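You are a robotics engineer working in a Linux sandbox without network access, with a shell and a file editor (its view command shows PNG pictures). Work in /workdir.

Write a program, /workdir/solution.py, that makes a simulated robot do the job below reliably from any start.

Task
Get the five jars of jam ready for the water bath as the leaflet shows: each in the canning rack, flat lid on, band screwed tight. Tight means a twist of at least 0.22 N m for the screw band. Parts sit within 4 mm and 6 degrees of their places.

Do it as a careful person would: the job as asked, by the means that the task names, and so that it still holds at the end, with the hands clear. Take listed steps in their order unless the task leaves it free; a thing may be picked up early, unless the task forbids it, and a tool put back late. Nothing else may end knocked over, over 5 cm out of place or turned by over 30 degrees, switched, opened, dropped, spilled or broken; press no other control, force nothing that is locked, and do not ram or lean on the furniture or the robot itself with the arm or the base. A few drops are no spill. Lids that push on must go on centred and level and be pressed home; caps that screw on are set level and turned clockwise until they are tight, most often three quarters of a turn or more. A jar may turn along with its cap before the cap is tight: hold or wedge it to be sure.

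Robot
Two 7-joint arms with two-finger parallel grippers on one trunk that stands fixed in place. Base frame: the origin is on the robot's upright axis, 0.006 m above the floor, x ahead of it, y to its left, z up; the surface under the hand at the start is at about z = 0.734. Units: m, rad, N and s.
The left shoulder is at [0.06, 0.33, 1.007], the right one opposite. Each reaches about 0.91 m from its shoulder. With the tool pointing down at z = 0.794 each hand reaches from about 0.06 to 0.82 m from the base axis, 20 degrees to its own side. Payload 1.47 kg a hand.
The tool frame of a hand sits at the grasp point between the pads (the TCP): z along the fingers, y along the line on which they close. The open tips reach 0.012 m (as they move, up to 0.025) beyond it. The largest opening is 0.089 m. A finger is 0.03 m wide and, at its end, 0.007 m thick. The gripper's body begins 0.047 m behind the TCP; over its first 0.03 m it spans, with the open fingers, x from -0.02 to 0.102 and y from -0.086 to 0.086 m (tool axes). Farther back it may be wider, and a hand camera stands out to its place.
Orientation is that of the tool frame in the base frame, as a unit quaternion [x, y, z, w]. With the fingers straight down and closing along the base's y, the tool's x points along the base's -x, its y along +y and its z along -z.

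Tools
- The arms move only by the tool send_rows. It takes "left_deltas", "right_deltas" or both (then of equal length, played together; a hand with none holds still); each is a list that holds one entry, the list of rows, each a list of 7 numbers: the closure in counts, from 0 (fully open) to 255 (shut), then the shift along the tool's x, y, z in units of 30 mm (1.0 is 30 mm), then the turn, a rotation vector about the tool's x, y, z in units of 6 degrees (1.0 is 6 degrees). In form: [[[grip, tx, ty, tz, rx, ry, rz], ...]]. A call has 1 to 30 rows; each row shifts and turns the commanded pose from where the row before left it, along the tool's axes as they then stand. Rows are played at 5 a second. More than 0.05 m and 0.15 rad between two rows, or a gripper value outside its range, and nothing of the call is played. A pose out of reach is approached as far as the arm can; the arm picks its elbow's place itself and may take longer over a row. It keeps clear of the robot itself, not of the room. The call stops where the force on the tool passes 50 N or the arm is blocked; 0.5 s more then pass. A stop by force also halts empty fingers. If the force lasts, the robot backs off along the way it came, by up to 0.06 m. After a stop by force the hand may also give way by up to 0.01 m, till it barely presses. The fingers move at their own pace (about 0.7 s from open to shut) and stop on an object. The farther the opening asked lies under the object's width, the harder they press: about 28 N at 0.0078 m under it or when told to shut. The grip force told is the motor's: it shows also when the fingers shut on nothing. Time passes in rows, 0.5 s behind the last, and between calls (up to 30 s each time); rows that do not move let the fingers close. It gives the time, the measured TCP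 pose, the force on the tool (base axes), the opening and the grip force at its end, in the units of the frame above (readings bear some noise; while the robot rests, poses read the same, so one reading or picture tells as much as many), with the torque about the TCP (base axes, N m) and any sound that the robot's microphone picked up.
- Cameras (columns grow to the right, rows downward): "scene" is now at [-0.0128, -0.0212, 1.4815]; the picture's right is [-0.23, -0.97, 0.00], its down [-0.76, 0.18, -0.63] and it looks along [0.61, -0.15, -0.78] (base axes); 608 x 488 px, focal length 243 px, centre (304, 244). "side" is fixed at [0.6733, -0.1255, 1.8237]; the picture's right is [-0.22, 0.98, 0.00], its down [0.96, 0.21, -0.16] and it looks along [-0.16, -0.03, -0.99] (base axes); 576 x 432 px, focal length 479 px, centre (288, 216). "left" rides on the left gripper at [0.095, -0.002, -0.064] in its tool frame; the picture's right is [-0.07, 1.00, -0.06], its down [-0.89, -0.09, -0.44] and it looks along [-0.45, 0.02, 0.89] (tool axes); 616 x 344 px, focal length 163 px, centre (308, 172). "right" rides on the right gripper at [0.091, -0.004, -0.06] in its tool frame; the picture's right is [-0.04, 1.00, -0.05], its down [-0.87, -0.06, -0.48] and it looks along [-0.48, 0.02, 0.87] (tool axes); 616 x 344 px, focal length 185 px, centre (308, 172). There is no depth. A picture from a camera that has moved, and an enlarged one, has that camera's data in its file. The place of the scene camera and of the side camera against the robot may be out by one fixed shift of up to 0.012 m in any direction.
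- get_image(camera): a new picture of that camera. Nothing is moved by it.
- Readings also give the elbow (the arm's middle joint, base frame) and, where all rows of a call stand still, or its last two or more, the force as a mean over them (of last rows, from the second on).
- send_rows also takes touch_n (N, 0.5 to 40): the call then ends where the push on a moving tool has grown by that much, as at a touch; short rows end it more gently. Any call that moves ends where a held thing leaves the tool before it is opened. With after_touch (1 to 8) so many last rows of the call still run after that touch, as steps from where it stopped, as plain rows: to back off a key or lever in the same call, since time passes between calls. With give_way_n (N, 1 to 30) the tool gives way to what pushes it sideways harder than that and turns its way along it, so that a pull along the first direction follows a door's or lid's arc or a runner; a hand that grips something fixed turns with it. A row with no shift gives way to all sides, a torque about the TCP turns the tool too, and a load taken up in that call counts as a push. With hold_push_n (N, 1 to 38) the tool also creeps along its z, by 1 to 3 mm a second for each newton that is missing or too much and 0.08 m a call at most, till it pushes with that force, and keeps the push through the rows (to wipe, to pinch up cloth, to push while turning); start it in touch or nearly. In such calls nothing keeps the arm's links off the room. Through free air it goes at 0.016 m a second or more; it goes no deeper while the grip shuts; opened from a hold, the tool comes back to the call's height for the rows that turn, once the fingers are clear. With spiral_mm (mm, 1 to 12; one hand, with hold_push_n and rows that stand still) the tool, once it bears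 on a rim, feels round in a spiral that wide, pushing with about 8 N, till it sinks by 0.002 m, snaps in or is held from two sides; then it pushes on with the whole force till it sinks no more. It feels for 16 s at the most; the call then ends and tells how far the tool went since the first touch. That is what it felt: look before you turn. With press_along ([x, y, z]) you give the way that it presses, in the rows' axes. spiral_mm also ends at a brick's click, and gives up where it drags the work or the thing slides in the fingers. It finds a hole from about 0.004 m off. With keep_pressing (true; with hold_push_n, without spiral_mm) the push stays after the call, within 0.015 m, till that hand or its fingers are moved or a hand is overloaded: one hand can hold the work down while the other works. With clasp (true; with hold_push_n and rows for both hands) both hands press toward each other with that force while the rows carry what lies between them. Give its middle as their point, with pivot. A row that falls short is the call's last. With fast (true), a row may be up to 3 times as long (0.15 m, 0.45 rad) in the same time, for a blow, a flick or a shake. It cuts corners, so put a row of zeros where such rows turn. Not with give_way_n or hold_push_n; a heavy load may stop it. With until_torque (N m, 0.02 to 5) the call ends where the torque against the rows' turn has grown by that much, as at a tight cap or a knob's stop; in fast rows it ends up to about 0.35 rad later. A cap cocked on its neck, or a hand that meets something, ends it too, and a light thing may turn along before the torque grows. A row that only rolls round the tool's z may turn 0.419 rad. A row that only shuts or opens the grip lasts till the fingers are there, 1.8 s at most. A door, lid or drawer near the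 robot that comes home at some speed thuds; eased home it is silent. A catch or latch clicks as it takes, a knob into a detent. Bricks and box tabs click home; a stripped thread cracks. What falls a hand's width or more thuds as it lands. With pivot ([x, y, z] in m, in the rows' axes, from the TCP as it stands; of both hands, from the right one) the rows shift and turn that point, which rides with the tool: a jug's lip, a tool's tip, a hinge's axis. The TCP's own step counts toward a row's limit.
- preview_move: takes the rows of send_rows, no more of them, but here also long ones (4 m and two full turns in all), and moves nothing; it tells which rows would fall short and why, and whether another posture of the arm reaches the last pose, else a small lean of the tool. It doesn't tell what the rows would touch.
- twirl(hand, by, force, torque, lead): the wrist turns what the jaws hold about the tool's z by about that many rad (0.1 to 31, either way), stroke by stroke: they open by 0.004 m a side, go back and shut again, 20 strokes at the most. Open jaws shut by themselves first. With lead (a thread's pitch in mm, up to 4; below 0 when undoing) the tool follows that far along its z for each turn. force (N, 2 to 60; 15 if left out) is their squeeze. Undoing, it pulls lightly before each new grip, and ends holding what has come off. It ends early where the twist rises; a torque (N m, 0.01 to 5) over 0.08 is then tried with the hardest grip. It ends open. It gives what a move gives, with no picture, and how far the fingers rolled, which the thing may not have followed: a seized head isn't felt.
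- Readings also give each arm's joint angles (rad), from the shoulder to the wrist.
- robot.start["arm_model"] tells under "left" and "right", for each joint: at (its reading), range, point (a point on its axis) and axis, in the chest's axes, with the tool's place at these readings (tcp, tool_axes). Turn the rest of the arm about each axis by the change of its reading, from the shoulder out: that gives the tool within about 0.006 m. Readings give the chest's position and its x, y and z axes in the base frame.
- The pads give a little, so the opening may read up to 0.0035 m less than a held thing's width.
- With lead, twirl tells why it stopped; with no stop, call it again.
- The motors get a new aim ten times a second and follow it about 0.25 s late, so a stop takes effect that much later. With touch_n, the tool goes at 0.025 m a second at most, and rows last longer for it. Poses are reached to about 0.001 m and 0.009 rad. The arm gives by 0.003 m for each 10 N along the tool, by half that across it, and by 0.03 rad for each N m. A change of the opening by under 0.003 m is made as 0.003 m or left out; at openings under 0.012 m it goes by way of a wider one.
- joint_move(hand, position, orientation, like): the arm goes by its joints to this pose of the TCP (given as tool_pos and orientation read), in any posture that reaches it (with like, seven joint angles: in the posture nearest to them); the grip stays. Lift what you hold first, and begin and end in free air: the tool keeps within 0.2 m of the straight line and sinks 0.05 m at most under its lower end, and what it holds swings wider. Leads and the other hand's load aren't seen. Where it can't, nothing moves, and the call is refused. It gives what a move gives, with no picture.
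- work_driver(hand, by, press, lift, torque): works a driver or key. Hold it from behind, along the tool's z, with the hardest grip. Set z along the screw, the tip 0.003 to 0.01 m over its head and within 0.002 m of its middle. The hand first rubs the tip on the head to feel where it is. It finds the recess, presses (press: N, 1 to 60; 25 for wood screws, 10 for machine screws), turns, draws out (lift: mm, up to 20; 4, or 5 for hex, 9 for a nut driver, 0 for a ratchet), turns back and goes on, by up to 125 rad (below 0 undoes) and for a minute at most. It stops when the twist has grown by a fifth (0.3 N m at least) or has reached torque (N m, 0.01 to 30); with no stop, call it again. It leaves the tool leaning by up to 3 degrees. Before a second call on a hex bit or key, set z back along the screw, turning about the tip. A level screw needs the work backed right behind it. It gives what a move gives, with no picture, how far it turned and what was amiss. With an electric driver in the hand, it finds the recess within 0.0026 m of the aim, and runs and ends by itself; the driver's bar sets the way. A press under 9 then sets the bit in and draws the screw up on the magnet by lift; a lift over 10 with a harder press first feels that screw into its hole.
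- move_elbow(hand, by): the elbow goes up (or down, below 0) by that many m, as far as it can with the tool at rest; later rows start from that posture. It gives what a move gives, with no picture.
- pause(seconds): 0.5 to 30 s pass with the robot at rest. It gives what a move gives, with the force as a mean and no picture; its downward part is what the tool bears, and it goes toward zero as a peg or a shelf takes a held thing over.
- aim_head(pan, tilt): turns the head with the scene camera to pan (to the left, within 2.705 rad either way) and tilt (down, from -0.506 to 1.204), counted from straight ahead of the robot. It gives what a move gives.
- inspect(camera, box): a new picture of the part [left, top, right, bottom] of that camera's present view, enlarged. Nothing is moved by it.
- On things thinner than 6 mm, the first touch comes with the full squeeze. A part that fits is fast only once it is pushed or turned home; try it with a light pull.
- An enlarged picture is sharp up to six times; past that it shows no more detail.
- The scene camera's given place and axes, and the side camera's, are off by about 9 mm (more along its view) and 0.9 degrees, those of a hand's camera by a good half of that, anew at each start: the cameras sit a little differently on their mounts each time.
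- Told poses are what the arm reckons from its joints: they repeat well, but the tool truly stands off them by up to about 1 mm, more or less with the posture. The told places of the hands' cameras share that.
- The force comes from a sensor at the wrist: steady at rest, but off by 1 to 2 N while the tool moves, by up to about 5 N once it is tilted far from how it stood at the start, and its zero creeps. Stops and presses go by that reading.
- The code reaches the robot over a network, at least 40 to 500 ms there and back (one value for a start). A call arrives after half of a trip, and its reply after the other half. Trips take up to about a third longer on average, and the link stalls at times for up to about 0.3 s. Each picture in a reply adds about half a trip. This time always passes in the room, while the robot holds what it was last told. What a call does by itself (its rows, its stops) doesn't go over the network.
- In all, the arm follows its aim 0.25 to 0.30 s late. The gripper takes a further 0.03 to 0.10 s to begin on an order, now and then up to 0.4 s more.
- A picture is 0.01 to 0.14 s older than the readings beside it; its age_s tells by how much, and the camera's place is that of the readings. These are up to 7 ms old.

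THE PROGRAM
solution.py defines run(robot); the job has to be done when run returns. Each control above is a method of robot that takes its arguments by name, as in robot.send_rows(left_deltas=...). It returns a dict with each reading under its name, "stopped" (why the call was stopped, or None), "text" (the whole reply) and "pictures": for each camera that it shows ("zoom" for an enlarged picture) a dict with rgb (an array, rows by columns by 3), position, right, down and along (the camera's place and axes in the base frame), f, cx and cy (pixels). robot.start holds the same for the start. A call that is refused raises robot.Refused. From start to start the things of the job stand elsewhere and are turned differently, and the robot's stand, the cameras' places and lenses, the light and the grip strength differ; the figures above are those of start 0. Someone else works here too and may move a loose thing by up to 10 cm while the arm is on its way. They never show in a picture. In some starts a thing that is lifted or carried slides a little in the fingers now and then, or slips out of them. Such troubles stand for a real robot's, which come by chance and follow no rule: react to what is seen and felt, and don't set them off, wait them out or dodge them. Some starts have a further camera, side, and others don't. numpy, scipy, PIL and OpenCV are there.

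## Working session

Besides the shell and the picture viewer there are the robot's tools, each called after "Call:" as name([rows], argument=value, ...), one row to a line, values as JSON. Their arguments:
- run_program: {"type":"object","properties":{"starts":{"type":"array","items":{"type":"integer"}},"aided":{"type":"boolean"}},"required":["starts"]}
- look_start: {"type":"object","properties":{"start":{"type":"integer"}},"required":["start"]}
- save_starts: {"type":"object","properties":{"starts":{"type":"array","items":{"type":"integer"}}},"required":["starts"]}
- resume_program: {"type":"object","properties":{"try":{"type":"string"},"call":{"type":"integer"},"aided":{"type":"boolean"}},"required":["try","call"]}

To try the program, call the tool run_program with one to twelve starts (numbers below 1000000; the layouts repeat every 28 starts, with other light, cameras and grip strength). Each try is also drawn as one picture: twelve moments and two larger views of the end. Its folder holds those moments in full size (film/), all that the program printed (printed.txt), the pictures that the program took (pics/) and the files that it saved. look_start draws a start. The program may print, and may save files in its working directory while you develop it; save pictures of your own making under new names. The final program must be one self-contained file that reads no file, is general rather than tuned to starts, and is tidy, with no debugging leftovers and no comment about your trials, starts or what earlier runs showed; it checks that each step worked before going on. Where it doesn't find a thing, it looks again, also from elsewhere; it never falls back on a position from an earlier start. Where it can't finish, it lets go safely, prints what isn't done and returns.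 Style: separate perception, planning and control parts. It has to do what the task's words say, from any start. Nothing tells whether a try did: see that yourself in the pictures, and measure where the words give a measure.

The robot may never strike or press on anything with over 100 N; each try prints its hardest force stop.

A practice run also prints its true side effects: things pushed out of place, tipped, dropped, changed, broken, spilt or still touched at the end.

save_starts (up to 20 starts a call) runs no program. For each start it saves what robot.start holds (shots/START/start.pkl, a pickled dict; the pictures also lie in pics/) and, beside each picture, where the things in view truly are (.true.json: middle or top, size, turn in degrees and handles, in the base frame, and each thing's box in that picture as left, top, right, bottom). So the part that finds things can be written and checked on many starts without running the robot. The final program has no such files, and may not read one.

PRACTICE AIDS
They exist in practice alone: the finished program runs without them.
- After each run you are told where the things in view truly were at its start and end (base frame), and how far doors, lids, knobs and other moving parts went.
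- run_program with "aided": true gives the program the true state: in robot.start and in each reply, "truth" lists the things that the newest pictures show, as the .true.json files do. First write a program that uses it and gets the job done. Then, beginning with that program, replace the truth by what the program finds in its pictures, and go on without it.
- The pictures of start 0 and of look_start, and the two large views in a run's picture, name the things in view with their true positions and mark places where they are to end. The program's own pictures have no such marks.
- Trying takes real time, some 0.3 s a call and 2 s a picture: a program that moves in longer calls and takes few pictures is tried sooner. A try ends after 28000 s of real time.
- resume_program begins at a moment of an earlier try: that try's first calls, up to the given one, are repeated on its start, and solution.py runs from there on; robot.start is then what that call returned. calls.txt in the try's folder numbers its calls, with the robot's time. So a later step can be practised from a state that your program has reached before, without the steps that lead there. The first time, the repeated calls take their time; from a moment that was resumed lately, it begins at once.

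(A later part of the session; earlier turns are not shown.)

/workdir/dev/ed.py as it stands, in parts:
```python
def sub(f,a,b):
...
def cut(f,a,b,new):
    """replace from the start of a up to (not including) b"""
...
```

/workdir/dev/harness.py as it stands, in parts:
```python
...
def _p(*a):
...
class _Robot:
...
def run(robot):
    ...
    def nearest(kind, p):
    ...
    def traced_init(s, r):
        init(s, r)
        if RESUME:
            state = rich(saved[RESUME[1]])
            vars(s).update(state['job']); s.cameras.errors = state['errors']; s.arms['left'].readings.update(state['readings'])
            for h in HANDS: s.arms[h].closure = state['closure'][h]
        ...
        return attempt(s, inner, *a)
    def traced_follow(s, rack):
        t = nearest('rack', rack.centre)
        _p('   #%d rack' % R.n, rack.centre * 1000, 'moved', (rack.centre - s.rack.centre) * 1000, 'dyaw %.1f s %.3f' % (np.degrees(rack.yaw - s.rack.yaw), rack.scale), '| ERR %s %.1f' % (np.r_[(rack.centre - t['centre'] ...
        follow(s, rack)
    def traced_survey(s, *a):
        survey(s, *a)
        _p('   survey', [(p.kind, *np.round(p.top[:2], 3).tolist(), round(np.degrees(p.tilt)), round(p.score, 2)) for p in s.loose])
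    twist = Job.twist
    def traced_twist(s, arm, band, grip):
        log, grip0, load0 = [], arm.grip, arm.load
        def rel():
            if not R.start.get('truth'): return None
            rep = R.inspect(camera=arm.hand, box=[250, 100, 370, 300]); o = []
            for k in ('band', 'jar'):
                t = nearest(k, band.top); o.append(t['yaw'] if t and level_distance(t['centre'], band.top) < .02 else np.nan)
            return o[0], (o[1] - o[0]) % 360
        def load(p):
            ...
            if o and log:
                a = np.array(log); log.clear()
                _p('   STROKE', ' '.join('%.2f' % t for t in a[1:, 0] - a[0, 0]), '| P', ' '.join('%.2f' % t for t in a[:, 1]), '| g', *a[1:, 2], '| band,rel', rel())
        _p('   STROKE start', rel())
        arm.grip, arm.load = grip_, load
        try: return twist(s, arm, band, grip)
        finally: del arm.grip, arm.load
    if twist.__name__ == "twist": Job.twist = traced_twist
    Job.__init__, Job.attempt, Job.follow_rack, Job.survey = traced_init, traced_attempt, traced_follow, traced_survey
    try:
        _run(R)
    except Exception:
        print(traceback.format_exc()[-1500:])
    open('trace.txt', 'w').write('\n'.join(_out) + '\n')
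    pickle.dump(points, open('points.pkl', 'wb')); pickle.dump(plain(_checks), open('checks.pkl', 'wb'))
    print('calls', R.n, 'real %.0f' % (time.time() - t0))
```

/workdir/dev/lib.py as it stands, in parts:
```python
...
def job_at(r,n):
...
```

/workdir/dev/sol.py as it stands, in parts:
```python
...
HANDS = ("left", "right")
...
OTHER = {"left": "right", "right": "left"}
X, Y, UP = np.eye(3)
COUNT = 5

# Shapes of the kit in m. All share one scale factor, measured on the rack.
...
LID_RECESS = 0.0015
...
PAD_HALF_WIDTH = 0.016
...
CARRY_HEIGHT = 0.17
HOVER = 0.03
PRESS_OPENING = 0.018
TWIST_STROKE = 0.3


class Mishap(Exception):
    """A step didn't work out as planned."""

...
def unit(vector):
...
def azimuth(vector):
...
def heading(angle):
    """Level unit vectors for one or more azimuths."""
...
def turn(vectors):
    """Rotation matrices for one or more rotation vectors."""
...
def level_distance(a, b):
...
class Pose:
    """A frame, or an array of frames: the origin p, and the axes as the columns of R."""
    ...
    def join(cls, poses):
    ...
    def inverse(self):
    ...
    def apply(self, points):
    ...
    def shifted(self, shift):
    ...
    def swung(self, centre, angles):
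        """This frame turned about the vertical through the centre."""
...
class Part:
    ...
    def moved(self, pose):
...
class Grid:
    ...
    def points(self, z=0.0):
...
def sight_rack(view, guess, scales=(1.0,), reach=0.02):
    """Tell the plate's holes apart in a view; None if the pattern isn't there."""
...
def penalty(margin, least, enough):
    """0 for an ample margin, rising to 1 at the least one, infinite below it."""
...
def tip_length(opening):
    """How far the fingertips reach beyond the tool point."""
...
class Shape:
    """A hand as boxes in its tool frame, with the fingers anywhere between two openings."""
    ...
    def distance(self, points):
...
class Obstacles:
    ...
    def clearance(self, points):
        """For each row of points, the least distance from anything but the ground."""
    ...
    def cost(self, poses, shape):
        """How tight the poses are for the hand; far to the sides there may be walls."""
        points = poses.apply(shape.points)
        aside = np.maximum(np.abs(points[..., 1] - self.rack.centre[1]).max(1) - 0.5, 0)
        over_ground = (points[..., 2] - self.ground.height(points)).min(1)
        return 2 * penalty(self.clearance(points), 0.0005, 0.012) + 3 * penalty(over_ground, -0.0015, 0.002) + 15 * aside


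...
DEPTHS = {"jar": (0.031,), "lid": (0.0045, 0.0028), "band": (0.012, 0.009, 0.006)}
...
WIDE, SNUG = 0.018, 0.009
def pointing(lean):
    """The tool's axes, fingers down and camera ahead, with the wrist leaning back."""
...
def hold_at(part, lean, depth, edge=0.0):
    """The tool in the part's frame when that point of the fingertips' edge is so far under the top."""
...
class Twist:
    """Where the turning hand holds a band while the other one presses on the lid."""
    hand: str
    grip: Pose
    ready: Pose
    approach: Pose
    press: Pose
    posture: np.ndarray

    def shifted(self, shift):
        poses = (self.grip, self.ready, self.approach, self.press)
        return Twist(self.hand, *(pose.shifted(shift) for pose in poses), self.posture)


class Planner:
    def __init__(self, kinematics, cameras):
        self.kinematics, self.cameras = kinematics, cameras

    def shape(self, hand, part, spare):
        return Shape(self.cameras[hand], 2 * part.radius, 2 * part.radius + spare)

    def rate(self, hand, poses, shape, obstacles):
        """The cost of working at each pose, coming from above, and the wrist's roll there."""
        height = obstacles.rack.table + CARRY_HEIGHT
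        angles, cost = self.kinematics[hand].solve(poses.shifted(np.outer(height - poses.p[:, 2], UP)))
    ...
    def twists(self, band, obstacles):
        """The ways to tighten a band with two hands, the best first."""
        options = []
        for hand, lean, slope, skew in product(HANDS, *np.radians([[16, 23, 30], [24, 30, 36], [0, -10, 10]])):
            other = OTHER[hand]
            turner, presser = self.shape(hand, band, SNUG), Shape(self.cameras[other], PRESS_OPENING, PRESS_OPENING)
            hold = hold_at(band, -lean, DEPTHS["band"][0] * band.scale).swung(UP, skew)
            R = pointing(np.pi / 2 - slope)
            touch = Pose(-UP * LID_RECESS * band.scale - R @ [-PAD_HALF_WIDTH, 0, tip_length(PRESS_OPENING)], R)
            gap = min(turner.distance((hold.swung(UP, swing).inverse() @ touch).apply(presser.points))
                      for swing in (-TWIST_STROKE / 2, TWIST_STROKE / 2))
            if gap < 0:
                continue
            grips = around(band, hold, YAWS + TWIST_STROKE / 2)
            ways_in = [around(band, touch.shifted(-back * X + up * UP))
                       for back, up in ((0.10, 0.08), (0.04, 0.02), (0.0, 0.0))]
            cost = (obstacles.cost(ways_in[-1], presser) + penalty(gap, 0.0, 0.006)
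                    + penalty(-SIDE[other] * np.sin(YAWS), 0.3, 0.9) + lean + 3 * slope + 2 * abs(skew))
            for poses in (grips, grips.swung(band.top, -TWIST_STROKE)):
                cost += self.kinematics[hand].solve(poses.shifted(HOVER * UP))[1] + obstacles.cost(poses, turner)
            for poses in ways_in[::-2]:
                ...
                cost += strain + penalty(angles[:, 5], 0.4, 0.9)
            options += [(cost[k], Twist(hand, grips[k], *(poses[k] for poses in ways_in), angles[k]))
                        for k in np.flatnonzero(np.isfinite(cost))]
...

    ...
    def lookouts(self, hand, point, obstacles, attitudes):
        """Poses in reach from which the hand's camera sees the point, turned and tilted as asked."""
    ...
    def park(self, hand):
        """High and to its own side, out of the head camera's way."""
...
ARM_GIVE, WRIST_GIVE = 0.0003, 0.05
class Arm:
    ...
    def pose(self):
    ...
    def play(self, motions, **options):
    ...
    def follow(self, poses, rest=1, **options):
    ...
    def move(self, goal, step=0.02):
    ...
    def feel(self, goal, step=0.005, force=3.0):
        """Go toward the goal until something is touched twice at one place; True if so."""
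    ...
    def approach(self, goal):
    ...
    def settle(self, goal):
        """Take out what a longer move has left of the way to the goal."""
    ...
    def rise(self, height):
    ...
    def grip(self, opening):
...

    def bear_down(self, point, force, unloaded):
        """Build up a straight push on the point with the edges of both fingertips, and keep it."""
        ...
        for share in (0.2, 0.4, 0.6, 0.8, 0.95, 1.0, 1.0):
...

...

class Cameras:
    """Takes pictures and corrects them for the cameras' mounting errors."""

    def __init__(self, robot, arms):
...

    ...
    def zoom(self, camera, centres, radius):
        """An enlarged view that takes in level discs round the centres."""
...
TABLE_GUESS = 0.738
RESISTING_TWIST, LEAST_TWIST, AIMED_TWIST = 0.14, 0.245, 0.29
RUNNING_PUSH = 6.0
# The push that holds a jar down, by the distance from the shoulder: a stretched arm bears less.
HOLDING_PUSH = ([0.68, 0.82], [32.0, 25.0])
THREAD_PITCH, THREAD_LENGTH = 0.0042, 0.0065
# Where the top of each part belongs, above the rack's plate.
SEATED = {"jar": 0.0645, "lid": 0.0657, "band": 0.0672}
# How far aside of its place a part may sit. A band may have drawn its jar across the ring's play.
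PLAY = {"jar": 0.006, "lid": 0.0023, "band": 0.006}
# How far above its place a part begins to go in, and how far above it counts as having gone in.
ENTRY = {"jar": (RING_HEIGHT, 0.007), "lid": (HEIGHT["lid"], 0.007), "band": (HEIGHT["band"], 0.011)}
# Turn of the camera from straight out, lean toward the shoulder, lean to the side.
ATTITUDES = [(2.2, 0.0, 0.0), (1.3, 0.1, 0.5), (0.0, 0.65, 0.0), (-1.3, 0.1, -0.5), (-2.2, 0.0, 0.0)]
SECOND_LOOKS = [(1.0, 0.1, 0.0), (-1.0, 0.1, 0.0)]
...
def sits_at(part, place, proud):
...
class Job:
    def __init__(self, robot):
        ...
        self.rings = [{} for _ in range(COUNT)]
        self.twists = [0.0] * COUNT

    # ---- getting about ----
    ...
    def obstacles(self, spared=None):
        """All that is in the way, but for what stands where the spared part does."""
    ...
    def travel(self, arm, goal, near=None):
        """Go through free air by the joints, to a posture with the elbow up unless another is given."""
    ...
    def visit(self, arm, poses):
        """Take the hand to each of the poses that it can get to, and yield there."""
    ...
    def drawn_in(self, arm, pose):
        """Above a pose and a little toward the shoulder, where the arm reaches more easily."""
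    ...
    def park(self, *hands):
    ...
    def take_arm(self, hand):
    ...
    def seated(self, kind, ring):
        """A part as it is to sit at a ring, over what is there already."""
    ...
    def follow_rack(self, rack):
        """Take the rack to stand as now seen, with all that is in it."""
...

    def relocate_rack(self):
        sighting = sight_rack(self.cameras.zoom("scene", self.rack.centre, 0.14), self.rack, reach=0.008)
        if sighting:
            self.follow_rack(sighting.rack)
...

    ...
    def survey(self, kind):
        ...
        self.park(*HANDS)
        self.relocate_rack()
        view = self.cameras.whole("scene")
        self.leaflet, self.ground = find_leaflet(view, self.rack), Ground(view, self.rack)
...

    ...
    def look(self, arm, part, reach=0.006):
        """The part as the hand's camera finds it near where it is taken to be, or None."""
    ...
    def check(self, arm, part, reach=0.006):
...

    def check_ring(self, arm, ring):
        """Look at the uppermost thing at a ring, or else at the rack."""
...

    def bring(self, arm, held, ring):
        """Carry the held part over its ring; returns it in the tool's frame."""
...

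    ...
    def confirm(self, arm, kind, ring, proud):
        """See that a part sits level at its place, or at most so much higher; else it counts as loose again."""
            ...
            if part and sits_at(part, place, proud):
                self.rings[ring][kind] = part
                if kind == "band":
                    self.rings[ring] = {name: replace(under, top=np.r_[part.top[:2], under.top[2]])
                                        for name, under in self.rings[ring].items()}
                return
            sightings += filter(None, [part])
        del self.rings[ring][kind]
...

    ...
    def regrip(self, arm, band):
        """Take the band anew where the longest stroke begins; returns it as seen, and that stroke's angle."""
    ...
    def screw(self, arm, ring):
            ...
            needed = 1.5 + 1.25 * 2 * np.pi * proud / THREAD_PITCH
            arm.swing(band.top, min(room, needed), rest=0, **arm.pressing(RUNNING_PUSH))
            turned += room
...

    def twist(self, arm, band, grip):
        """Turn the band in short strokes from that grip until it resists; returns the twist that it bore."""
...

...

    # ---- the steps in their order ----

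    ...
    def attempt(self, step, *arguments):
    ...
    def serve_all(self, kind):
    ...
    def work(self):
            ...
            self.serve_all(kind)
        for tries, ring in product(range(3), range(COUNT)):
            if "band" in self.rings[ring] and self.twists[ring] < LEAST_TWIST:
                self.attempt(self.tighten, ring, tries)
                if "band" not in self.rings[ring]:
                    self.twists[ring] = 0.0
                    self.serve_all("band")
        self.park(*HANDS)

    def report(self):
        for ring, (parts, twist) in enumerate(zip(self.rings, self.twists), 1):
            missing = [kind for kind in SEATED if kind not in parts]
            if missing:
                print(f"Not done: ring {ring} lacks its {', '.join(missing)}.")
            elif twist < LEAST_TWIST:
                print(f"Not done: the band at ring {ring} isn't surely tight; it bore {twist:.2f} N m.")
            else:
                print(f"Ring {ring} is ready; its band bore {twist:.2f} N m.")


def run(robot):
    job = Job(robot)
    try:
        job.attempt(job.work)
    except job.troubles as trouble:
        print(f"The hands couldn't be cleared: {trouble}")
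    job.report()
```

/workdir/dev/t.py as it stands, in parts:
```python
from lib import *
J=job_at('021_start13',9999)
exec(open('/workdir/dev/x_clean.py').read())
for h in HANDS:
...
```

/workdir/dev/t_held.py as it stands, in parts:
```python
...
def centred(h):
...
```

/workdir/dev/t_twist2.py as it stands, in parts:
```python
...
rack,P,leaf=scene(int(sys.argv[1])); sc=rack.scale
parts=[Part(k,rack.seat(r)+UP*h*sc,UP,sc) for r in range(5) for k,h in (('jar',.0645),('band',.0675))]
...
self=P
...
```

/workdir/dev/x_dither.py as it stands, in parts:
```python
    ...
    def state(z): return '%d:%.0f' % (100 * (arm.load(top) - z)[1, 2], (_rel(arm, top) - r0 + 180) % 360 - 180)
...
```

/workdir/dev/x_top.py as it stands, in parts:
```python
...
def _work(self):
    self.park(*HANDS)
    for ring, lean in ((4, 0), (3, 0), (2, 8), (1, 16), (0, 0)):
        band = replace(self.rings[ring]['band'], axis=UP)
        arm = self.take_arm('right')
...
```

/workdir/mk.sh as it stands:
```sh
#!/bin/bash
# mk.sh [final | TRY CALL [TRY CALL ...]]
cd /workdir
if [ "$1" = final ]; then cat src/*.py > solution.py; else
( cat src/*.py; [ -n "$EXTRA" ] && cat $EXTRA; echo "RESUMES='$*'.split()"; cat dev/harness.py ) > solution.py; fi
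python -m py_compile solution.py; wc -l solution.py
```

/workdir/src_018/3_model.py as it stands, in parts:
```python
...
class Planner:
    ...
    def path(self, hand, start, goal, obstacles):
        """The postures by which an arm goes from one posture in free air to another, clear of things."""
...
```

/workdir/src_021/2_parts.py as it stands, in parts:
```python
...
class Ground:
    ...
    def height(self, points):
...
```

View /workdir/pics/m.png

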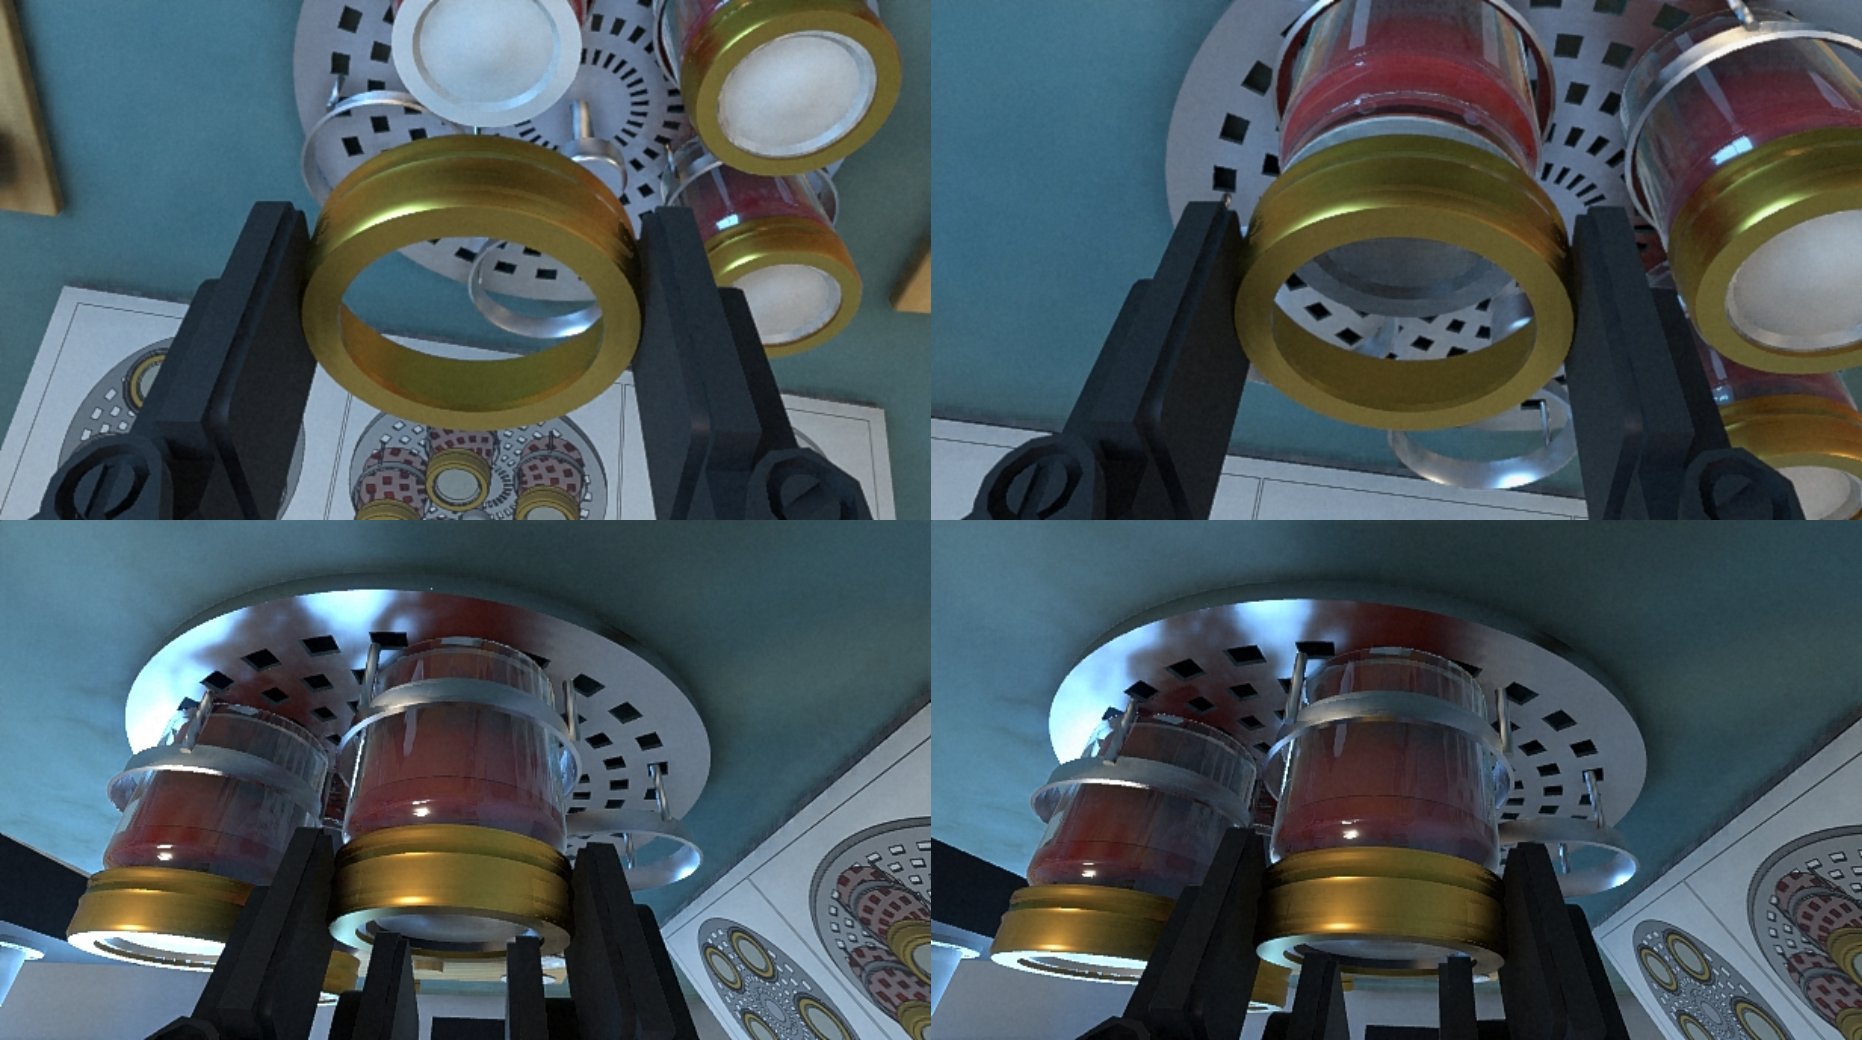

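```bash
cd /workdir && for r in runs/021_start{0,1,3,4,6,8,12,13,14,16,17,37}; do grep -A3 "POINT.*survey ('band" $r/trace.txt | grep " rack " | tail -1| cut -c1-150; done; cd dev && cat > t_gap.py <<'E'
from lib import *
J=job_at('021_start13',795); P=J.planner; band=replace(J.rings[0]['band'],axis=UP)
for hand in HANDS[:1]:
  other=OTHER[hand]
  for lean,slope in product(*np.radians([[16,23,30],[24,30,36]])):
    o=[]
    for off,op in ((0,.018),(-.009,.012),(.007,.016)):
        turner,presser=P.shape(hand,band,SNUG),Shape(P.cameras[other],op,op)
        hold=hold_at(band,-lean,DEPTHS['band'][0]*band.scale); R=pointing(np.pi/2-slope)
        touch=Pose(off*X-UP*LID_RECESS*band.scale-R@[-PAD_HALF_WIDTH,0,tip_length(op)],R)
        o.append(1000*min(turner.distance((hold.swung(UP,s).inverse()@touch).apply(presser.points)) for s in (-.15,.15)))
    print(np.degrees([lean,slope]),np.array(o))
for r in range(5):
    b=replace(J.rings[r]['band'],axis=UP); tw=P.twists(b,J.obstacles(b)); t=tw[0]
    print(len(tw),t.hand,np.degrees(np.arccos(-t.grip.R[2,2])),np.degrees(np.arcsin(-t.press.R[2,2])))
E
python t_gap.py; python play.py 032 | tail -30
```

```text
   #313 rack [ 596.8 -200.5  740.3] moved [0.1 0.1 0. ] dyaw -0.1 s 0.999 | ERR [ 0.8  0.5 -0.7] 0.0
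   #318 rack [591.7  36.5 753.1] moved [0.1 0.1 0. ] dyaw -0.1 s 0.986 | ERR [-0.3  0.5  0.2] 0.3
   #339 rack [622.2 -67.2 745.8] moved [0.1 0.1 0. ] dyaw -0.1 s 0.988 | ERR [-0.8 -0.2 -0.1] -0.5
   #333 rack [ 546.1 -199.4  745.5] moved [0.1 0.1 0. ] dyaw -0.0 s 0.947 | ERR [-0.9  0.6 -0.1] -0.1
   #342 rack [642.7  -5.4 755.8] moved [ 0.1 -0.2  0. ] dyaw 0.0 s 1.085 | ERR [-0.3  0.6  0.2] 0.2
   #326 rack [459.6  66.6 742.7] moved [-0.2  0.1  0. ] dyaw 0.1 s 1.040 | ERR [-0.4 -0.4 -0.6] -0.5
   #311 rack [ 507.8 -208.   739.8] moved [0.1 0.1 0. ] dyaw -0.0 s 1.004 | ERR [-0.2  0.  -0.2] 0.2
   #316 rack [ 595.5 -177.   746.1] moved [0.1 0.1 0. ] dyaw -0.1 s 0.951 | ERR [-0.5  0.  -0.5] 0.2
   #342 rack [572.9 -69.6 746.4] moved [ 0.1 -0.2  0. ] dyaw 0.1 s 1.049 | ERR [-0.1 -0.6  3. ] 0.3
   #336 rack [ 513.6 -107.9  746.9] moved [-0.2 -0.2  0. ] dyaw 0.2 s 1.029 | ERR [-0.4  0.1  0.7] 0.2
   #321 rack [550.9  87.5 740.3] moved [ 0.1 -0.2  0. ] dyaw 0.1 s 1.049 | ERR [ 0.9  0.5 -0.1] 0.6
   #320 rack [488.5  20.7 742. ] moved [ 0.1 -0.2  0. ] dyaw -0.1 s 0.979 | ERR [ 0.5 -0.3  0.2] -0.3
[16. 24.] [ 2.56  5.01 -2.99]
[16. 30.] [ -7.63  -0.19 -11.13]
[16. 36.] [-12.71 -10.63 -17.77]
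[23. 24.] [2.56 5.47 3.77]
[23. 30.] [2.76 5.36 0.79]
[23. 36.] [ -5.37   3.05 -10.37]
[30. 24.] [3.03 6.28 3.83]
[30. 30.] [2.93 6.03 3.42]
[30. 36.] [2.99 5.83 3.01]
35 right 22.999999999999993 24.00000000000001
79 right 22.999999999999993 24.00000000000001
133 right 22.999999999999993 24.00000000000001
144 left 15.999999999999995 24.00000000000001
21 right 29.999999999999993 29.999999999999993
s/032_start0 s 1.01 [3.1, 2.3, 1.9]
s/032_start1 s 1.00 [3.1, 1.8, 2.1]
/032_start12 s 1.02 [2.9, 2.5, 2.7]
/032_start17 s 1.06 [3.1, 0.5, 0.5]
s/032_start4 s 1.03 [3.1, 2.2, 2.8]
s/032_start6 s 1.11 [2.0, 1.5, 1.3]
```

```bash
cd /workdir && cat > /tmp/e1.py <<'E'
import sys; sys.path.insert(0,'/workdir/dev')
from ed import *
sub(0,'''PRESS_OPENING = 0.018
TWIST_STROKE = 0.3
''','''TWIST_STROKE = 0.3
# The presses on a lid: how far beyond its middle, the fingers' opening, and the side to which the jar is wedged.
PRESSES = [(-0.009, 0.012, 1.0), (0.007, 0.016, -1.0), (-0.009, 0.012, -1.0), (0.007, 0.016, 1.0)]
PRESS_OPENING = max(opening for _, opening, _ in PRESSES)
''')
cut(3,'''    hand: str
    grip: Pose''','''

class Planner''','''    hand: str
    band: Part
    grip: Pose
    ready: Pose
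    approach: Pose
    press: Pose
    posture: np.ndarray

    @property
    def along(self):
        """The level direction in which the pressing fingers point."""
        return heading(azimuth(self.press.R[:, 2]))

    def at(self, top):
        """The same with the band's top at another place."""
        poses = (pose.shifted(top - self.band.top) for pose in (self.grip, self.ready, self.approach, self.press))
        return Twist(self.hand, replace(self.band, top=top), *poses, self.posture)
''')
sub(3,'''            gap = min(turner.distance((hold.swung(UP, swing).inverse() @ touch).apply(presser.points))
                      for swing in (-TWIST_STROKE / 2, TWIST_STROKE / 2))
''','''            pressing = np.vstack([touch.shifted(beyond * X).apply(presser.points) for beyond, _, _ in PRESSES])
            gap = min(turner.distance(hold.swung(UP, swing).inverse().apply(pressing))
                      for swing in (-TWIST_STROKE / 2, TWIST_STROKE / 2))
''')
sub(3,'Twist(hand, grips[k],','Twist(hand, band, grips[k],')
sub(3,'''        over_ground = (points[..., 2] - self.ground.height(points)).min(1)
        return 2 * penalty(self.clearance(points), 0.0005, 0.012) + 3 * penalty(over_ground, -0.0015, 0.002) + 15 * aside
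''','''        height = (points[..., 2] - self.ground.height(points)).min(1)
        return 2 * penalty(self.clearance(points), 0.0005, 0.012) + 3 * penalty(height, -0.0015, 0.002) + 15 * aside
''')
cut(4,'    def bear_down(','''

class Cameras''','''    def bear_down(self, point, forces, unloaded):
        """Push straight down on the point with the edges of both fingertips, with each force in turn; keep the last."""
        attitude, along = self.pose.R, heading(azimuth(self.pose.R[:, 2]))
        for force in forces:
            push, moment = self.load(point) - unloaded
            attitude = turn(along * (moment @ along) * WRIST_GIVE) @ attitude
            goal = Pose(self.pose.p + push * LEVEL * ARM_GIVE, attitude)
            self.follow(goal[None], rest=3, keep_pressing=True, **self.pressing(-force * attitude[:, 0]))

    def pressing(self, push):
        """The options of a call that keeps up that push, if there is any."""
        force = float(np.linalg.norm(push))
        return {"hold_push_n": force, "press_along": (self.pose.R.T @ unit(push)).tolist()} if force else {}
''')
sub(0,'X, Y, UP = np.eye(3)\n','X, Y, UP = np.eye(3)\nLEVEL = X + Y\n')
sub(5,'''RESISTING_TWIST, LEAST_TWIST, AIMED_TWIST = 0.14, 0.245, 0.29
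RUNNING_PUSH = 6.0
''','''RESISTING_TWIST, LEAST_TWIST = 0.14, 0.245
RUNNING_PUSH = 6.0
''')
sub(5,'''HOLDING_PUSH = ([0.68, 0.82], [32.0, 25.0])
''','''HOLDING_PUSH = ([0.68, 0.82], [32.0, 25.0])
# The shares of that push by which it is built up and taken off, so that the rack isn't dragged along.
LOADING, UNLOADING = np.array([0.25, 0.5, 0.75, 0.95, 1.0]), np.array([0.7, 0.4, 0.15])
''')
sub(5,'''# How far aside of its place a part may sit. A band may have drawn its jar across the ring's play.
PLAY = {"jar": 0.006, "lid": 0.0023, "band": 0.006}
''','''# How far aside of its place a part may sit. A band may have drawn its jar across the ring's play.
PLAY = {"jar": 0.006, "lid": 0.0023, "band": 0.006}
# How far aside of its ring's middle a finished jar is left alone, and how far it may be at the most.
CENTRED, TOLERANCE = 0.002, 0.004
''')
sub(5,'''        self.twists = [0.0] * COUNT
''','''        self.twists = [[] for _ in range(COUNT)]
        self.centred = [False] * COUNT
''')
cut(5,'    def check_ring(','    def bring(','''    def note(self, ring, part):
        """Take the uppermost part at a ring to be as seen, and the others to be right under it."""
        for kind, under in self.rings[ring].items():
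            self.rings[ring][kind] = part if kind == part.kind else replace(under, top=np.r_[part.top[:2], under.top[2]])

    def check_ring(self, arm, ring):
        """Look at the uppermost thing at a ring, or else at the rack, or else at what stands in the other rings."""
        for part in list(self.rings[ring].values())[-1:]:
            found = self.look(arm, part)
            if found:
                shift = Pose((found.top - part.top) * LEVEL, np.eye(3))
                self.rings[ring] = {kind: other.moved(shift) for kind, other in self.rings[ring].items()}
                return
        sighting = sight_rack(self.cameras.zoom(arm.hand, self.rack.centre, 0.11), self.rack, reach=0.008)
        if sighting:
            self.follow_rack(sighting.rack)
        elif not any(self.look(arm, list(parts.values())[-1]) for parts in self.rings if parts):
            raise Mishap("the rack isn't where it was")

''')
sub(5,'''                self.rings[ring][kind] = part
                if kind == "band":
                    self.rings[ring] = {name: replace(under, top=np.r_[part.top[:2], under.top[2]])
                                        for name, under in self.rings[ring].items()}
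                return
''','''                self.note(ring, part)
                return
''')
cut(5,'    def note(','    def check_ring(','''    def note(self, ring, part):
        """Take a part at a ring to be as seen; a band has its lid and its jar right under it."""
        if part.kind == "band":
            self.rings[ring] = {kind: replace(under, top=np.r_[part.top[:2], under.top[2]])
                                for kind, under in self.rings[ring].items()}
        self.rings[ring][part.kind] = part

''')
sub(5,'**arm.pressing(RUNNING_PUSH))','**arm.pressing(-RUNNING_PUSH * UP))')
cut(5,'    def twist(self','    # ---- the steps in their order','''    # ---- tightening ----

    def stroke(self, arm, twist, push=0.0 * UP):
        """Take the band anew and turn it a little, with that push; returns the twists read on the way."""
        band = twist.band
        arm.grip(2 * band.radius + SNUG)
        arm.settle(twist.grip)
        unloaded, twists = arm.load(band.top), []
        arm.grip(0.0)
        for _ in range(3):
            arm.swing(band.top, TWIST_STROKE / 3, 0.025, rest=0, **arm.pressing(push))
            twists.append((arm.load(band.top) - unloaded)[1, 2])
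        return twists

    def turn_home(self, arm, twist, side):
        """Turn the band of a jar that is held down as far as it goes; returns the twist that it bore.

        A band may bind just short of tight. Pushing it down and wedging the jar against its ring gets it past that.
        """
        for _ in range(8):
            first = self.stroke(arm, twist)
            if max(first) > RESISTING_TWIST:
                break
            twist = twist.at(twist.band.top - UP * THREAD_PITCH * TWIST_STROKE / (2 * np.pi))
        self.stroke(arm, twist, -8.0 * UP)
        self.stroke(arm, twist, 12.0 * side - 5.0 * UP)
        return max(np.median(first), np.median(self.stroke(arm, twist)))

    def lean_on_ring(self, arm, twist, side):
        """Take the band and slide its jar aside until it touches the ring; returns the twist for that place."""
        arm.settle(twist.grip.shifted(0.025 * UP))
        arm.approach(twist.grip)
        arm.grip(0.0)
        start = arm.pose
        arm.feel(start.shifted(0.008 * side), 0.001, 4.0)
        return twist.at(twist.band.top + side * ((arm.pose.p - start.p) @ side))

    def press_and_turn(self, ring, twist, force):
        """Hold the lid down at the next of its spots and turn the band; both hands begin and end clear of it."""
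        turner, presser = self.arms[twist.hand], self.arms[OTHER[twist.hand]]
        beyond, opening, way = PRESSES[len(self.twists[ring]) % len(PRESSES)]
        side = way * np.cross(UP, twist.along)
        self.note(ring, self.check(turner, self.seated("band", ring), 0.012))
        twist = self.lean_on_ring(turner, twist.at(self.rings[ring]["band"].top), side)
        self.note(ring, twist.band)
        spot = twist.press.shifted(beyond * twist.along)
        presser.grip(opening)
        presser.move(spot.shifted(0.007 * UP), 0.008)
        presser.settle(spot.shifted(0.007 * UP))
        unloaded = presser.load(twist.band.top)
        if not presser.feel(spot.shifted(-0.012 * UP), 0.002):
            raise Mishap("the lid isn't to be felt")
        presser.bear_down(twist.band.top, force * LOADING, unloaded)
        self.twists[ring].append(self.turn_home(turner, twist, side))
        presser.bear_down(twist.band.top, force * UNLOADING, unloaded)
        self.back_off(twist)

    def back_off(self, twist):
        turner, presser = self.arms[twist.hand], self.arms[OTHER[twist.hand]]
        presser.move(presser.pose.shifted(0.012 * UP), 0.004)
        presser.move(twist.approach)
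        turner.grip(2 * twist.band.radius + SNUG)
        turner.rise(twist.grip.p[2] + HOVER)

    def is_tight(self, ring):
        return sum(twist > LEAST_TWIST for twist in self.twists[ring]) >= len(PRESSES)

    def tighten(self, ring, tries):
        """Twist a band tight while the other hand holds the jar down by its lid."""
        self.park(*HANDS)
        self.relocate_rack()
        band = replace(self.rings[ring]["band"], axis=UP)
        twists = self.planner.twists(band, self.obstacles(band))
        if not twists:
            raise Mishap("there is no room for both hands at the jar")
        twist = twists[min(4 * tries, len(twists) // 2)]
        turner, presser = self.arms[twist.hand], self.arms[OTHER[twist.hand]]
        force = np.interp(level_distance(band.top, presser.kinematics.shoulder), *HOLDING_PUSH)
        force += (2.0 if self.twists[ring] else -2.0) * tries
        turner.grip(2 * band.radius + SNUG)
        self.travel(turner, self.drawn_in(turner, twist.grip))
        turner.approach(twist.grip.shifted(HOVER * UP))
        presser.grip(PRESS_OPENING)
        self.travel(presser, twist.ready, twist.posture)
        try:
            presser.approach(twist.approach)
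            for _ in PRESSES:
                if not self.is_tight(ring):
                    self.press_and_turn(ring, twist, force)
        except self.troubles:
            self.back_off(twist)
            raise
        finally:
            presser.move(twist.ready)
            self.park(presser.hand)
            turner.move(self.drawn_in(turner, twist.grip))
        if max(self.twists[ring]) < RESISTING_TWIST:
            self.confirm(turner, "band", ring, 0.0)

    def find_band(self, arm, ring):
        """The band at a ring as the hand's camera sees it, from the first side that shows it sitting level."""
        place = self.seated("band", ring)
        for _ in self.visit(arm, self.planner.lookouts(arm.hand, place.top, self.obstacles(), SECOND_LOOKS)):
            band = self.look(arm, place, 0.012)
            if band and sits_at(band, replace(place, top=np.r_[band.top[:2], place.top[2]]), 0.0):
                self.note(ring, band)
                return replace(band, axis=UP)
        raise Mishap("the band isn't seen to sit well")

    def centre(self, ring):
        """See that a finished jar stands in the middle of its ring; slide it there by its band if it doesn't."""
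        seat = self.rack.seat(ring)
        arm = self.take_arm(min(HANDS, key=lambda hand: level_distance(seat, self.arms[hand].kinematics.shoulder)))
        band = self.find_band(arm, ring)
        if CENTRED < level_distance(band.top, seat) < PLAY["jar"]:
            band, _ = self.regrip(arm, band)
            arm.move(arm.pose.shifted((seat - band.top) * LEVEL), 0.001)
            arm.grip(2 * band.radius + SNUG)
            arm.rise(self.rack.table + CARRY_HEIGHT)
            band = self.find_band(arm, ring)
        self.centred[ring] = level_distance(band.top, seat) < TOLERANCE

''')
cut(5,'        for tries, ring in product(range(3), range(COUNT)):','''

def run''','''        for tries, ring in product(range(3), range(COUNT)):
            if "band" in self.rings[ring] and not self.is_tight(ring):
                self.attempt(self.tighten, ring, tries)
                if "band" not in self.rings[ring]:
                    self.twists[ring].clear()
                    self.serve_all("band")
        for _ in range(3):
            rings = [ring for ring in range(COUNT) if "band" in self.rings[ring] and not self.centred[ring]]
            if rings and self.attempt(self.relocate_rack):
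                for ring in sorted(rings, key=lambda ring: self.rack.seat(ring)[1]):
                    self.attempt(self.centre, ring)
        self.park(*HANDS)

    def report(self):
        for ring in range(COUNT):
            missing = [kind for kind in SEATED if kind not in self.rings[ring]]
            borne = ", ".join(f"{twist:.2f}" for twist in self.twists[ring]) or "0"
            if missing:
                print(f"Not done: ring {ring + 1} lacks its {', '.join(missing)}.")
            elif not self.is_tight(ring):
                print(f"Not done: the band at ring {ring + 1} isn't surely tight; it bore {borne} N m.")
            elif not self.centred[ring]:
                print(f"Not done: the jar at ring {ring + 1} isn't seen to stand at its place.")
            else:
                print(f"Ring {ring + 1} is ready; its band bore {borne} N m.")
''')
sub(5,'''    def relocate_rack(self):
''','''    def relocate_rack(self):
        self.park(*HANDS)
''')
sub(5,'''        self.park(*HANDS)
        self.relocate_rack()
        view = self.cameras.whole''','''        self.relocate_rack()
        view = self.cameras.whole''')
sub(5,'''        self.park(*HANDS)
        self.relocate_rack()
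        band = replace''','''        self.relocate_rack()
        band = replace''')
H='/workdir/dev/harness.py'
cut(H,'    twist = Job.twist\n','    Job.__init__, Job.attempt, Job.follow_rack, Job.survey = traced','''    stroke, press_and_turn, rel0, line = Job.stroke, Job.press_and_turn, {}, []
    def rel(arm, top):
        if not R.start.get('truth'): return np.nan
        R.inspect(camera=arm.hand, box=[250, 100, 370, 300]); o = []
        for k in ('band', 'jar'):
            t = nearest(k, top); o.append(t['yaw'] if t and level_distance(t['centre'], top) < .025 else np.nan)
        return (o[1] - o[0]) % 360
    def traced_stroke(s, arm, twist, *a):
        ts = stroke(s, arm, twist, *a)
        line.append(('%s T %2d %2d %2d' % ('plain' if not a else 'wedge' if a[0][:2].any() else 'push', *(100 * np.array(ts))), rel(arm, twist.band.top)))
        t = nearest('band', twist.band.top); s._off = t and 1000 * (t['centre'] - twist.band.top) @ np.array([twist.along, np.cross(UP, twist.along)]).T
        return ts
    def traced_press(s, ring, twist, force):
        if ring not in rel0 or not s.twists[ring] and np.isnan(rel0[ring]): rel0[ring] = rel(s.arms[twist.hand], twist.band.top)
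        line.clear(); k = len(s.twists[ring]); s._off = None; before = s.rings[ring]['band'].top
        try: press_and_turn(s, ring, twist, force)
        finally: _p('   X ring', ring, 'k', k, 'N %.0f' % force, *['%s r %.0f |' % (a, (r - rel0[ring] + 90) % 360 - 90) for a, r in line], 'off', s._off, 'slid %.1f' % (1000 * (s.rings[ring]['band'].top - before) @ np.cross(UP, twist.along)))
    Job.stroke, Job.press_and_turn = traced_stroke, traced_press
''')
sub(H,"vars(s).update(state['job']);","vars(s).update(state['job']); s.twists = [t if isinstance(t, list) else [] for t in s.twists];")
E
python /tmp/e1.py && ./mk.sh && grep -n "def is_seen" -A22 src/2_parts.py; grep -n "def track_part" -A22 src/2_parts.py; cat dev/t_twist2.py; grep -h "fit tighten>look" runs/0{21,31,32}_*/trace.txt | sed 's/.*score \([0-9.]*\) \([a-zA-Z]*\).*/\1 \2/' | sort | head -12
```

```text
1919 solution.py
188:def is_seen(view, part):
189-    """Whether a fit is to be believed where such a part is expected. A bare jar has a lid's outline."""
190-    return (part.score > LEAST_SCORE and part.tilt < 0.6 and view.shows(outline(part, view)[1]).mean() > 0.7
191-            and not (part.kind == "lid" and kind_by_colour(view, part) == "jar"))
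192-
193-
194-def is_certain(view, part):
195-    return is_seen(view, part) and part.score > CERTAIN_SCORE[part.kind] and kind_by_colour(view, part) == part.kind
196-
197-
198-def round_places(view, centre, half, z, radius):
199-    """Places in the plane at height z that have a round edge of about that radius."""
200-    grid = Grid(centre, half, 0.0013)
201-    edges = edge_field(grid.picture(view, z))
202-    steps = np.arange(-26, 27) * grid.step
203-    offsets = np.dstack(np.meshgrid(steps, steps))
204-    distance = np.linalg.norm(offsets, axis=2, keepdims=True) + 1e-9
205-    ring = np.exp(-0.5 * ((distance - radius) / 0.003) ** 2)
206-    kernel = (doubled(offsets / distance) * ring / ring.sum()).astype(np.float32)
207-    roundness = sum(cv2.filter2D(edges[..., c], -1, kernel[..., c]) for c in (0, 1))
208-    return [grid.place(cell, z) for cell in peaks(roundness, 0.025 / grid.step, 40, 0.08)]
209-
210-
153:def track_part(view, known, reach):
154-    """The fit next to where the part is known to be, unless one within reach is clearly better."""
155-    spread, fine = (0.004, 0.15), [Patch(view, known, 0.0004)]
156-    starts = (known, Patch(view, known, 0.0008, 0.004).slide(known))
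157-    near, = best_of([refine(fine, start, known, spread, [2.0, 1.2]) for start in starts], 1)
158-    far = fit_part([view], known, reach, spread)
159-    return far if far.score > near.score + 0.1 else near
160-
161-
162-def search_part(views, guesses):
163-    """The first clear fit near one of the guesses, or else the best one."""
164-    fits = []
165-    for guess in guesses:
166-        fits.append(fit_part(views, guess, 0.015))
167-        if fits[-1].score > CLEAR_SCORE[guess.kind]:
168-            break
169-    return best_of(fits, 1)[0]
170-
171-
172-def kind_by_colour(view, part):
173-    """What the colours of the top's middle and of its margin suggest, or None."""
174-    frame = Pose(part.top, tilt_to(part.axis))
175-    radii = np.array([0.005, 0.010, 0.015, 0.019, 0.023]) * part.scale
from t_twist import *
rack,P,leaf=scene(int(sys.argv[1])); sc=rack.scale
parts=[Part(k,rack.seat(r)+UP*h*sc,UP,sc) for r in range(5) for k,h in (('jar',.0645),('band',.0675))]
band=parts[1+2*int(sys.argv[2])]
obstacles=Obstacles(rack,[p for p in parts if level_distance(p.top,band.top)>0.01],leaf,G(rack.table))
self=P
print(band.top, self.kinematics['left'].length, self.kinematics['left'].shoulder, self.kinematics['left'].low, self.kinematics['left'].high)
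for hand, lean, slope in product(HANDS, np.radians([16, 23, 30]), np.radians([24,30])):
    other = OTHER[hand]
    turner, presser = self.shape(hand, band, SNUG), Shape(self.cameras[other], PRESS_OPENING, PRESS_OPENING)
    hold = hold_at(band, -lean, DEPTHS["band"][0] * band.scale)
    R = pointing(np.pi / 2 - slope)
    touch = Pose(-UP * LID_RECESS * band.scale - R @ [-PAD_HALF_WIDTH, 0, tip_length(PRESS_OPENING)], R)
    gaps = [turner.distance((hold.swung(UP, swing).inverse() @ touch).apply(presser.points)) for swing in (0,.15,.25,.35,.45)]
    print(hand,np.degrees([lean,slope]),'gaps',np.array(gaps)*1000)
    if gaps[1]<0: continue
    yaws=np.radians(np.arange(60,121,10))*-SIDE[other]
    grips = around(band, hold, yaws + TWIST_STROKE / 2)
    ways_in = [around(band, touch.shifted(-back * X + up * UP),yaws) for back, up in ((0.10, 0.08), (0.04, 0.02), (0.0, 0.0))]
    print('  obs',obstacles.cost(ways_in[-1], presser),'leaf',obstacles.to_leaflet(ways_in[-1].apply(presser.points)).min(1)*100)
    print('  turner',self.kinematics[hand].solve(grips.shifted(HOVER*UP))[1],obstacles.cost(grips,turner))
    print('  presser',*[self.kinematics[other].solve(p, self.kinematics[other].elbow_up(p, 0.9))[1] for p in ways_in[::-2]])
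0.56 band
0.57 band
0.57 band
0.58 band
0.58 band
0.58 band
0.58 band
0.59 band
0.60 band
0.60 band
0.62 band
0.62 band
```

```bash
cd /workdir && grep -n "LEAST_SCORE" src/*.py | head -2; cat dev/t_twist.py; ls shots
```

```text
src/2_parts.py:17:LEAST_SCORE = 0.35
src/2_parts.py:190:    return (part.score > LEAST_SCORE and part.tilt < 0.6 and view.shows(outline(part, view)[1]).mean() > 0.7
from lib import *
import json
class G:
    def __init__(s,z): s.z=z
    def height(s,p): return s.z
def scene(s):
    things={}
    for f in glob.glob(f'shots/{s}/pics/*.true.json'):
        for t in json.load(open(f))['things']: things[(t['name'],tuple(t['centre']))]=t
    d=pickle.load(open(f'shots/{s}/start.pkl','rb'))
    T=[t for t in things.values() if 'rack' in t['name']][0]; sc=T['size'][0]/.219
    rack=Rack(np.r_[T['centre'][:2],T['foot_top_z'][0]+.007*sc],np.radians(T['yaw']+90),sc)
    chest=Pose(np.array(d['chest position']),np.array(d['chest axes']).T)
    P=Planner({h:Kinematics(d['arm_model'][h],chest) for h in HANDS},{h:np.array([.095,0,-.062]) for h in HANDS})
    leaf=find_leaflet(View.of('scene',d['pictures']['scene']),rack)
    return rack,P,leaf
if __name__=='__main__':
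  for s in map(int,sys.argv[1:]):
    rack,P,leaf=scene(s); sc=rack.scale
    parts=[Part(k,rack.seat(r)+UP*h*sc,UP,sc) for r in range(5) for k,h in (('jar',.0645),('band',.0675))]
    ob=lambda w:Obstacles(rack,[p for p in parts if level_distance(p.top,w.top)>0.01],leaf,G(rack.table))
    print('==',s,rack.centre,round(sc,2),leaf and (leaf.inverse().apply(np.r_[rack.centre[:2],rack.table])[0]/-np.cos(.5)-.1095*sc).round(3),leaf and np.degrees(azimuth(leaf.R[:,0])).round())
    out=[];t0=time.time()
    for b in parts[1::2]:
        tw=P.twists(b,ob(b))
        out.append('%.2f '%b.top[0]+('none' if not tw else '%s n%d A%d l%d e%d'%(tw[0].hand[0],len(tw),np.degrees(azimuth(-tw[0].press.R[:,2])),np.degrees(np.arcsin(tw[0].grip.R[2,0])).round(),np.degrees(np.arcsin(-tw[0].press.R[2,2])).round())))
    print('  ',*out,'t%.1f'%(time.time()-t0),sep=' | ')
0
1
10
11
12
13
14
15
16
17
2
3
4
5
6
7
8
9
```

```bash
cd /workdir && PYTHONPATH=dev python dev/t_twist.py $(seq 0 17)
```

```text
Traceback (most recent call last):
  File "/workdir/dev/t_twist.py", line 1, in <module>
    from lib import *
  File "/workdir/dev/lib.py", line 5, in <module>
    from sol import *
  File "/workdir/dev/sol.py", line 12, in <module>
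    import cv2
ModuleNotFoundError: No module named 'cv2'
```

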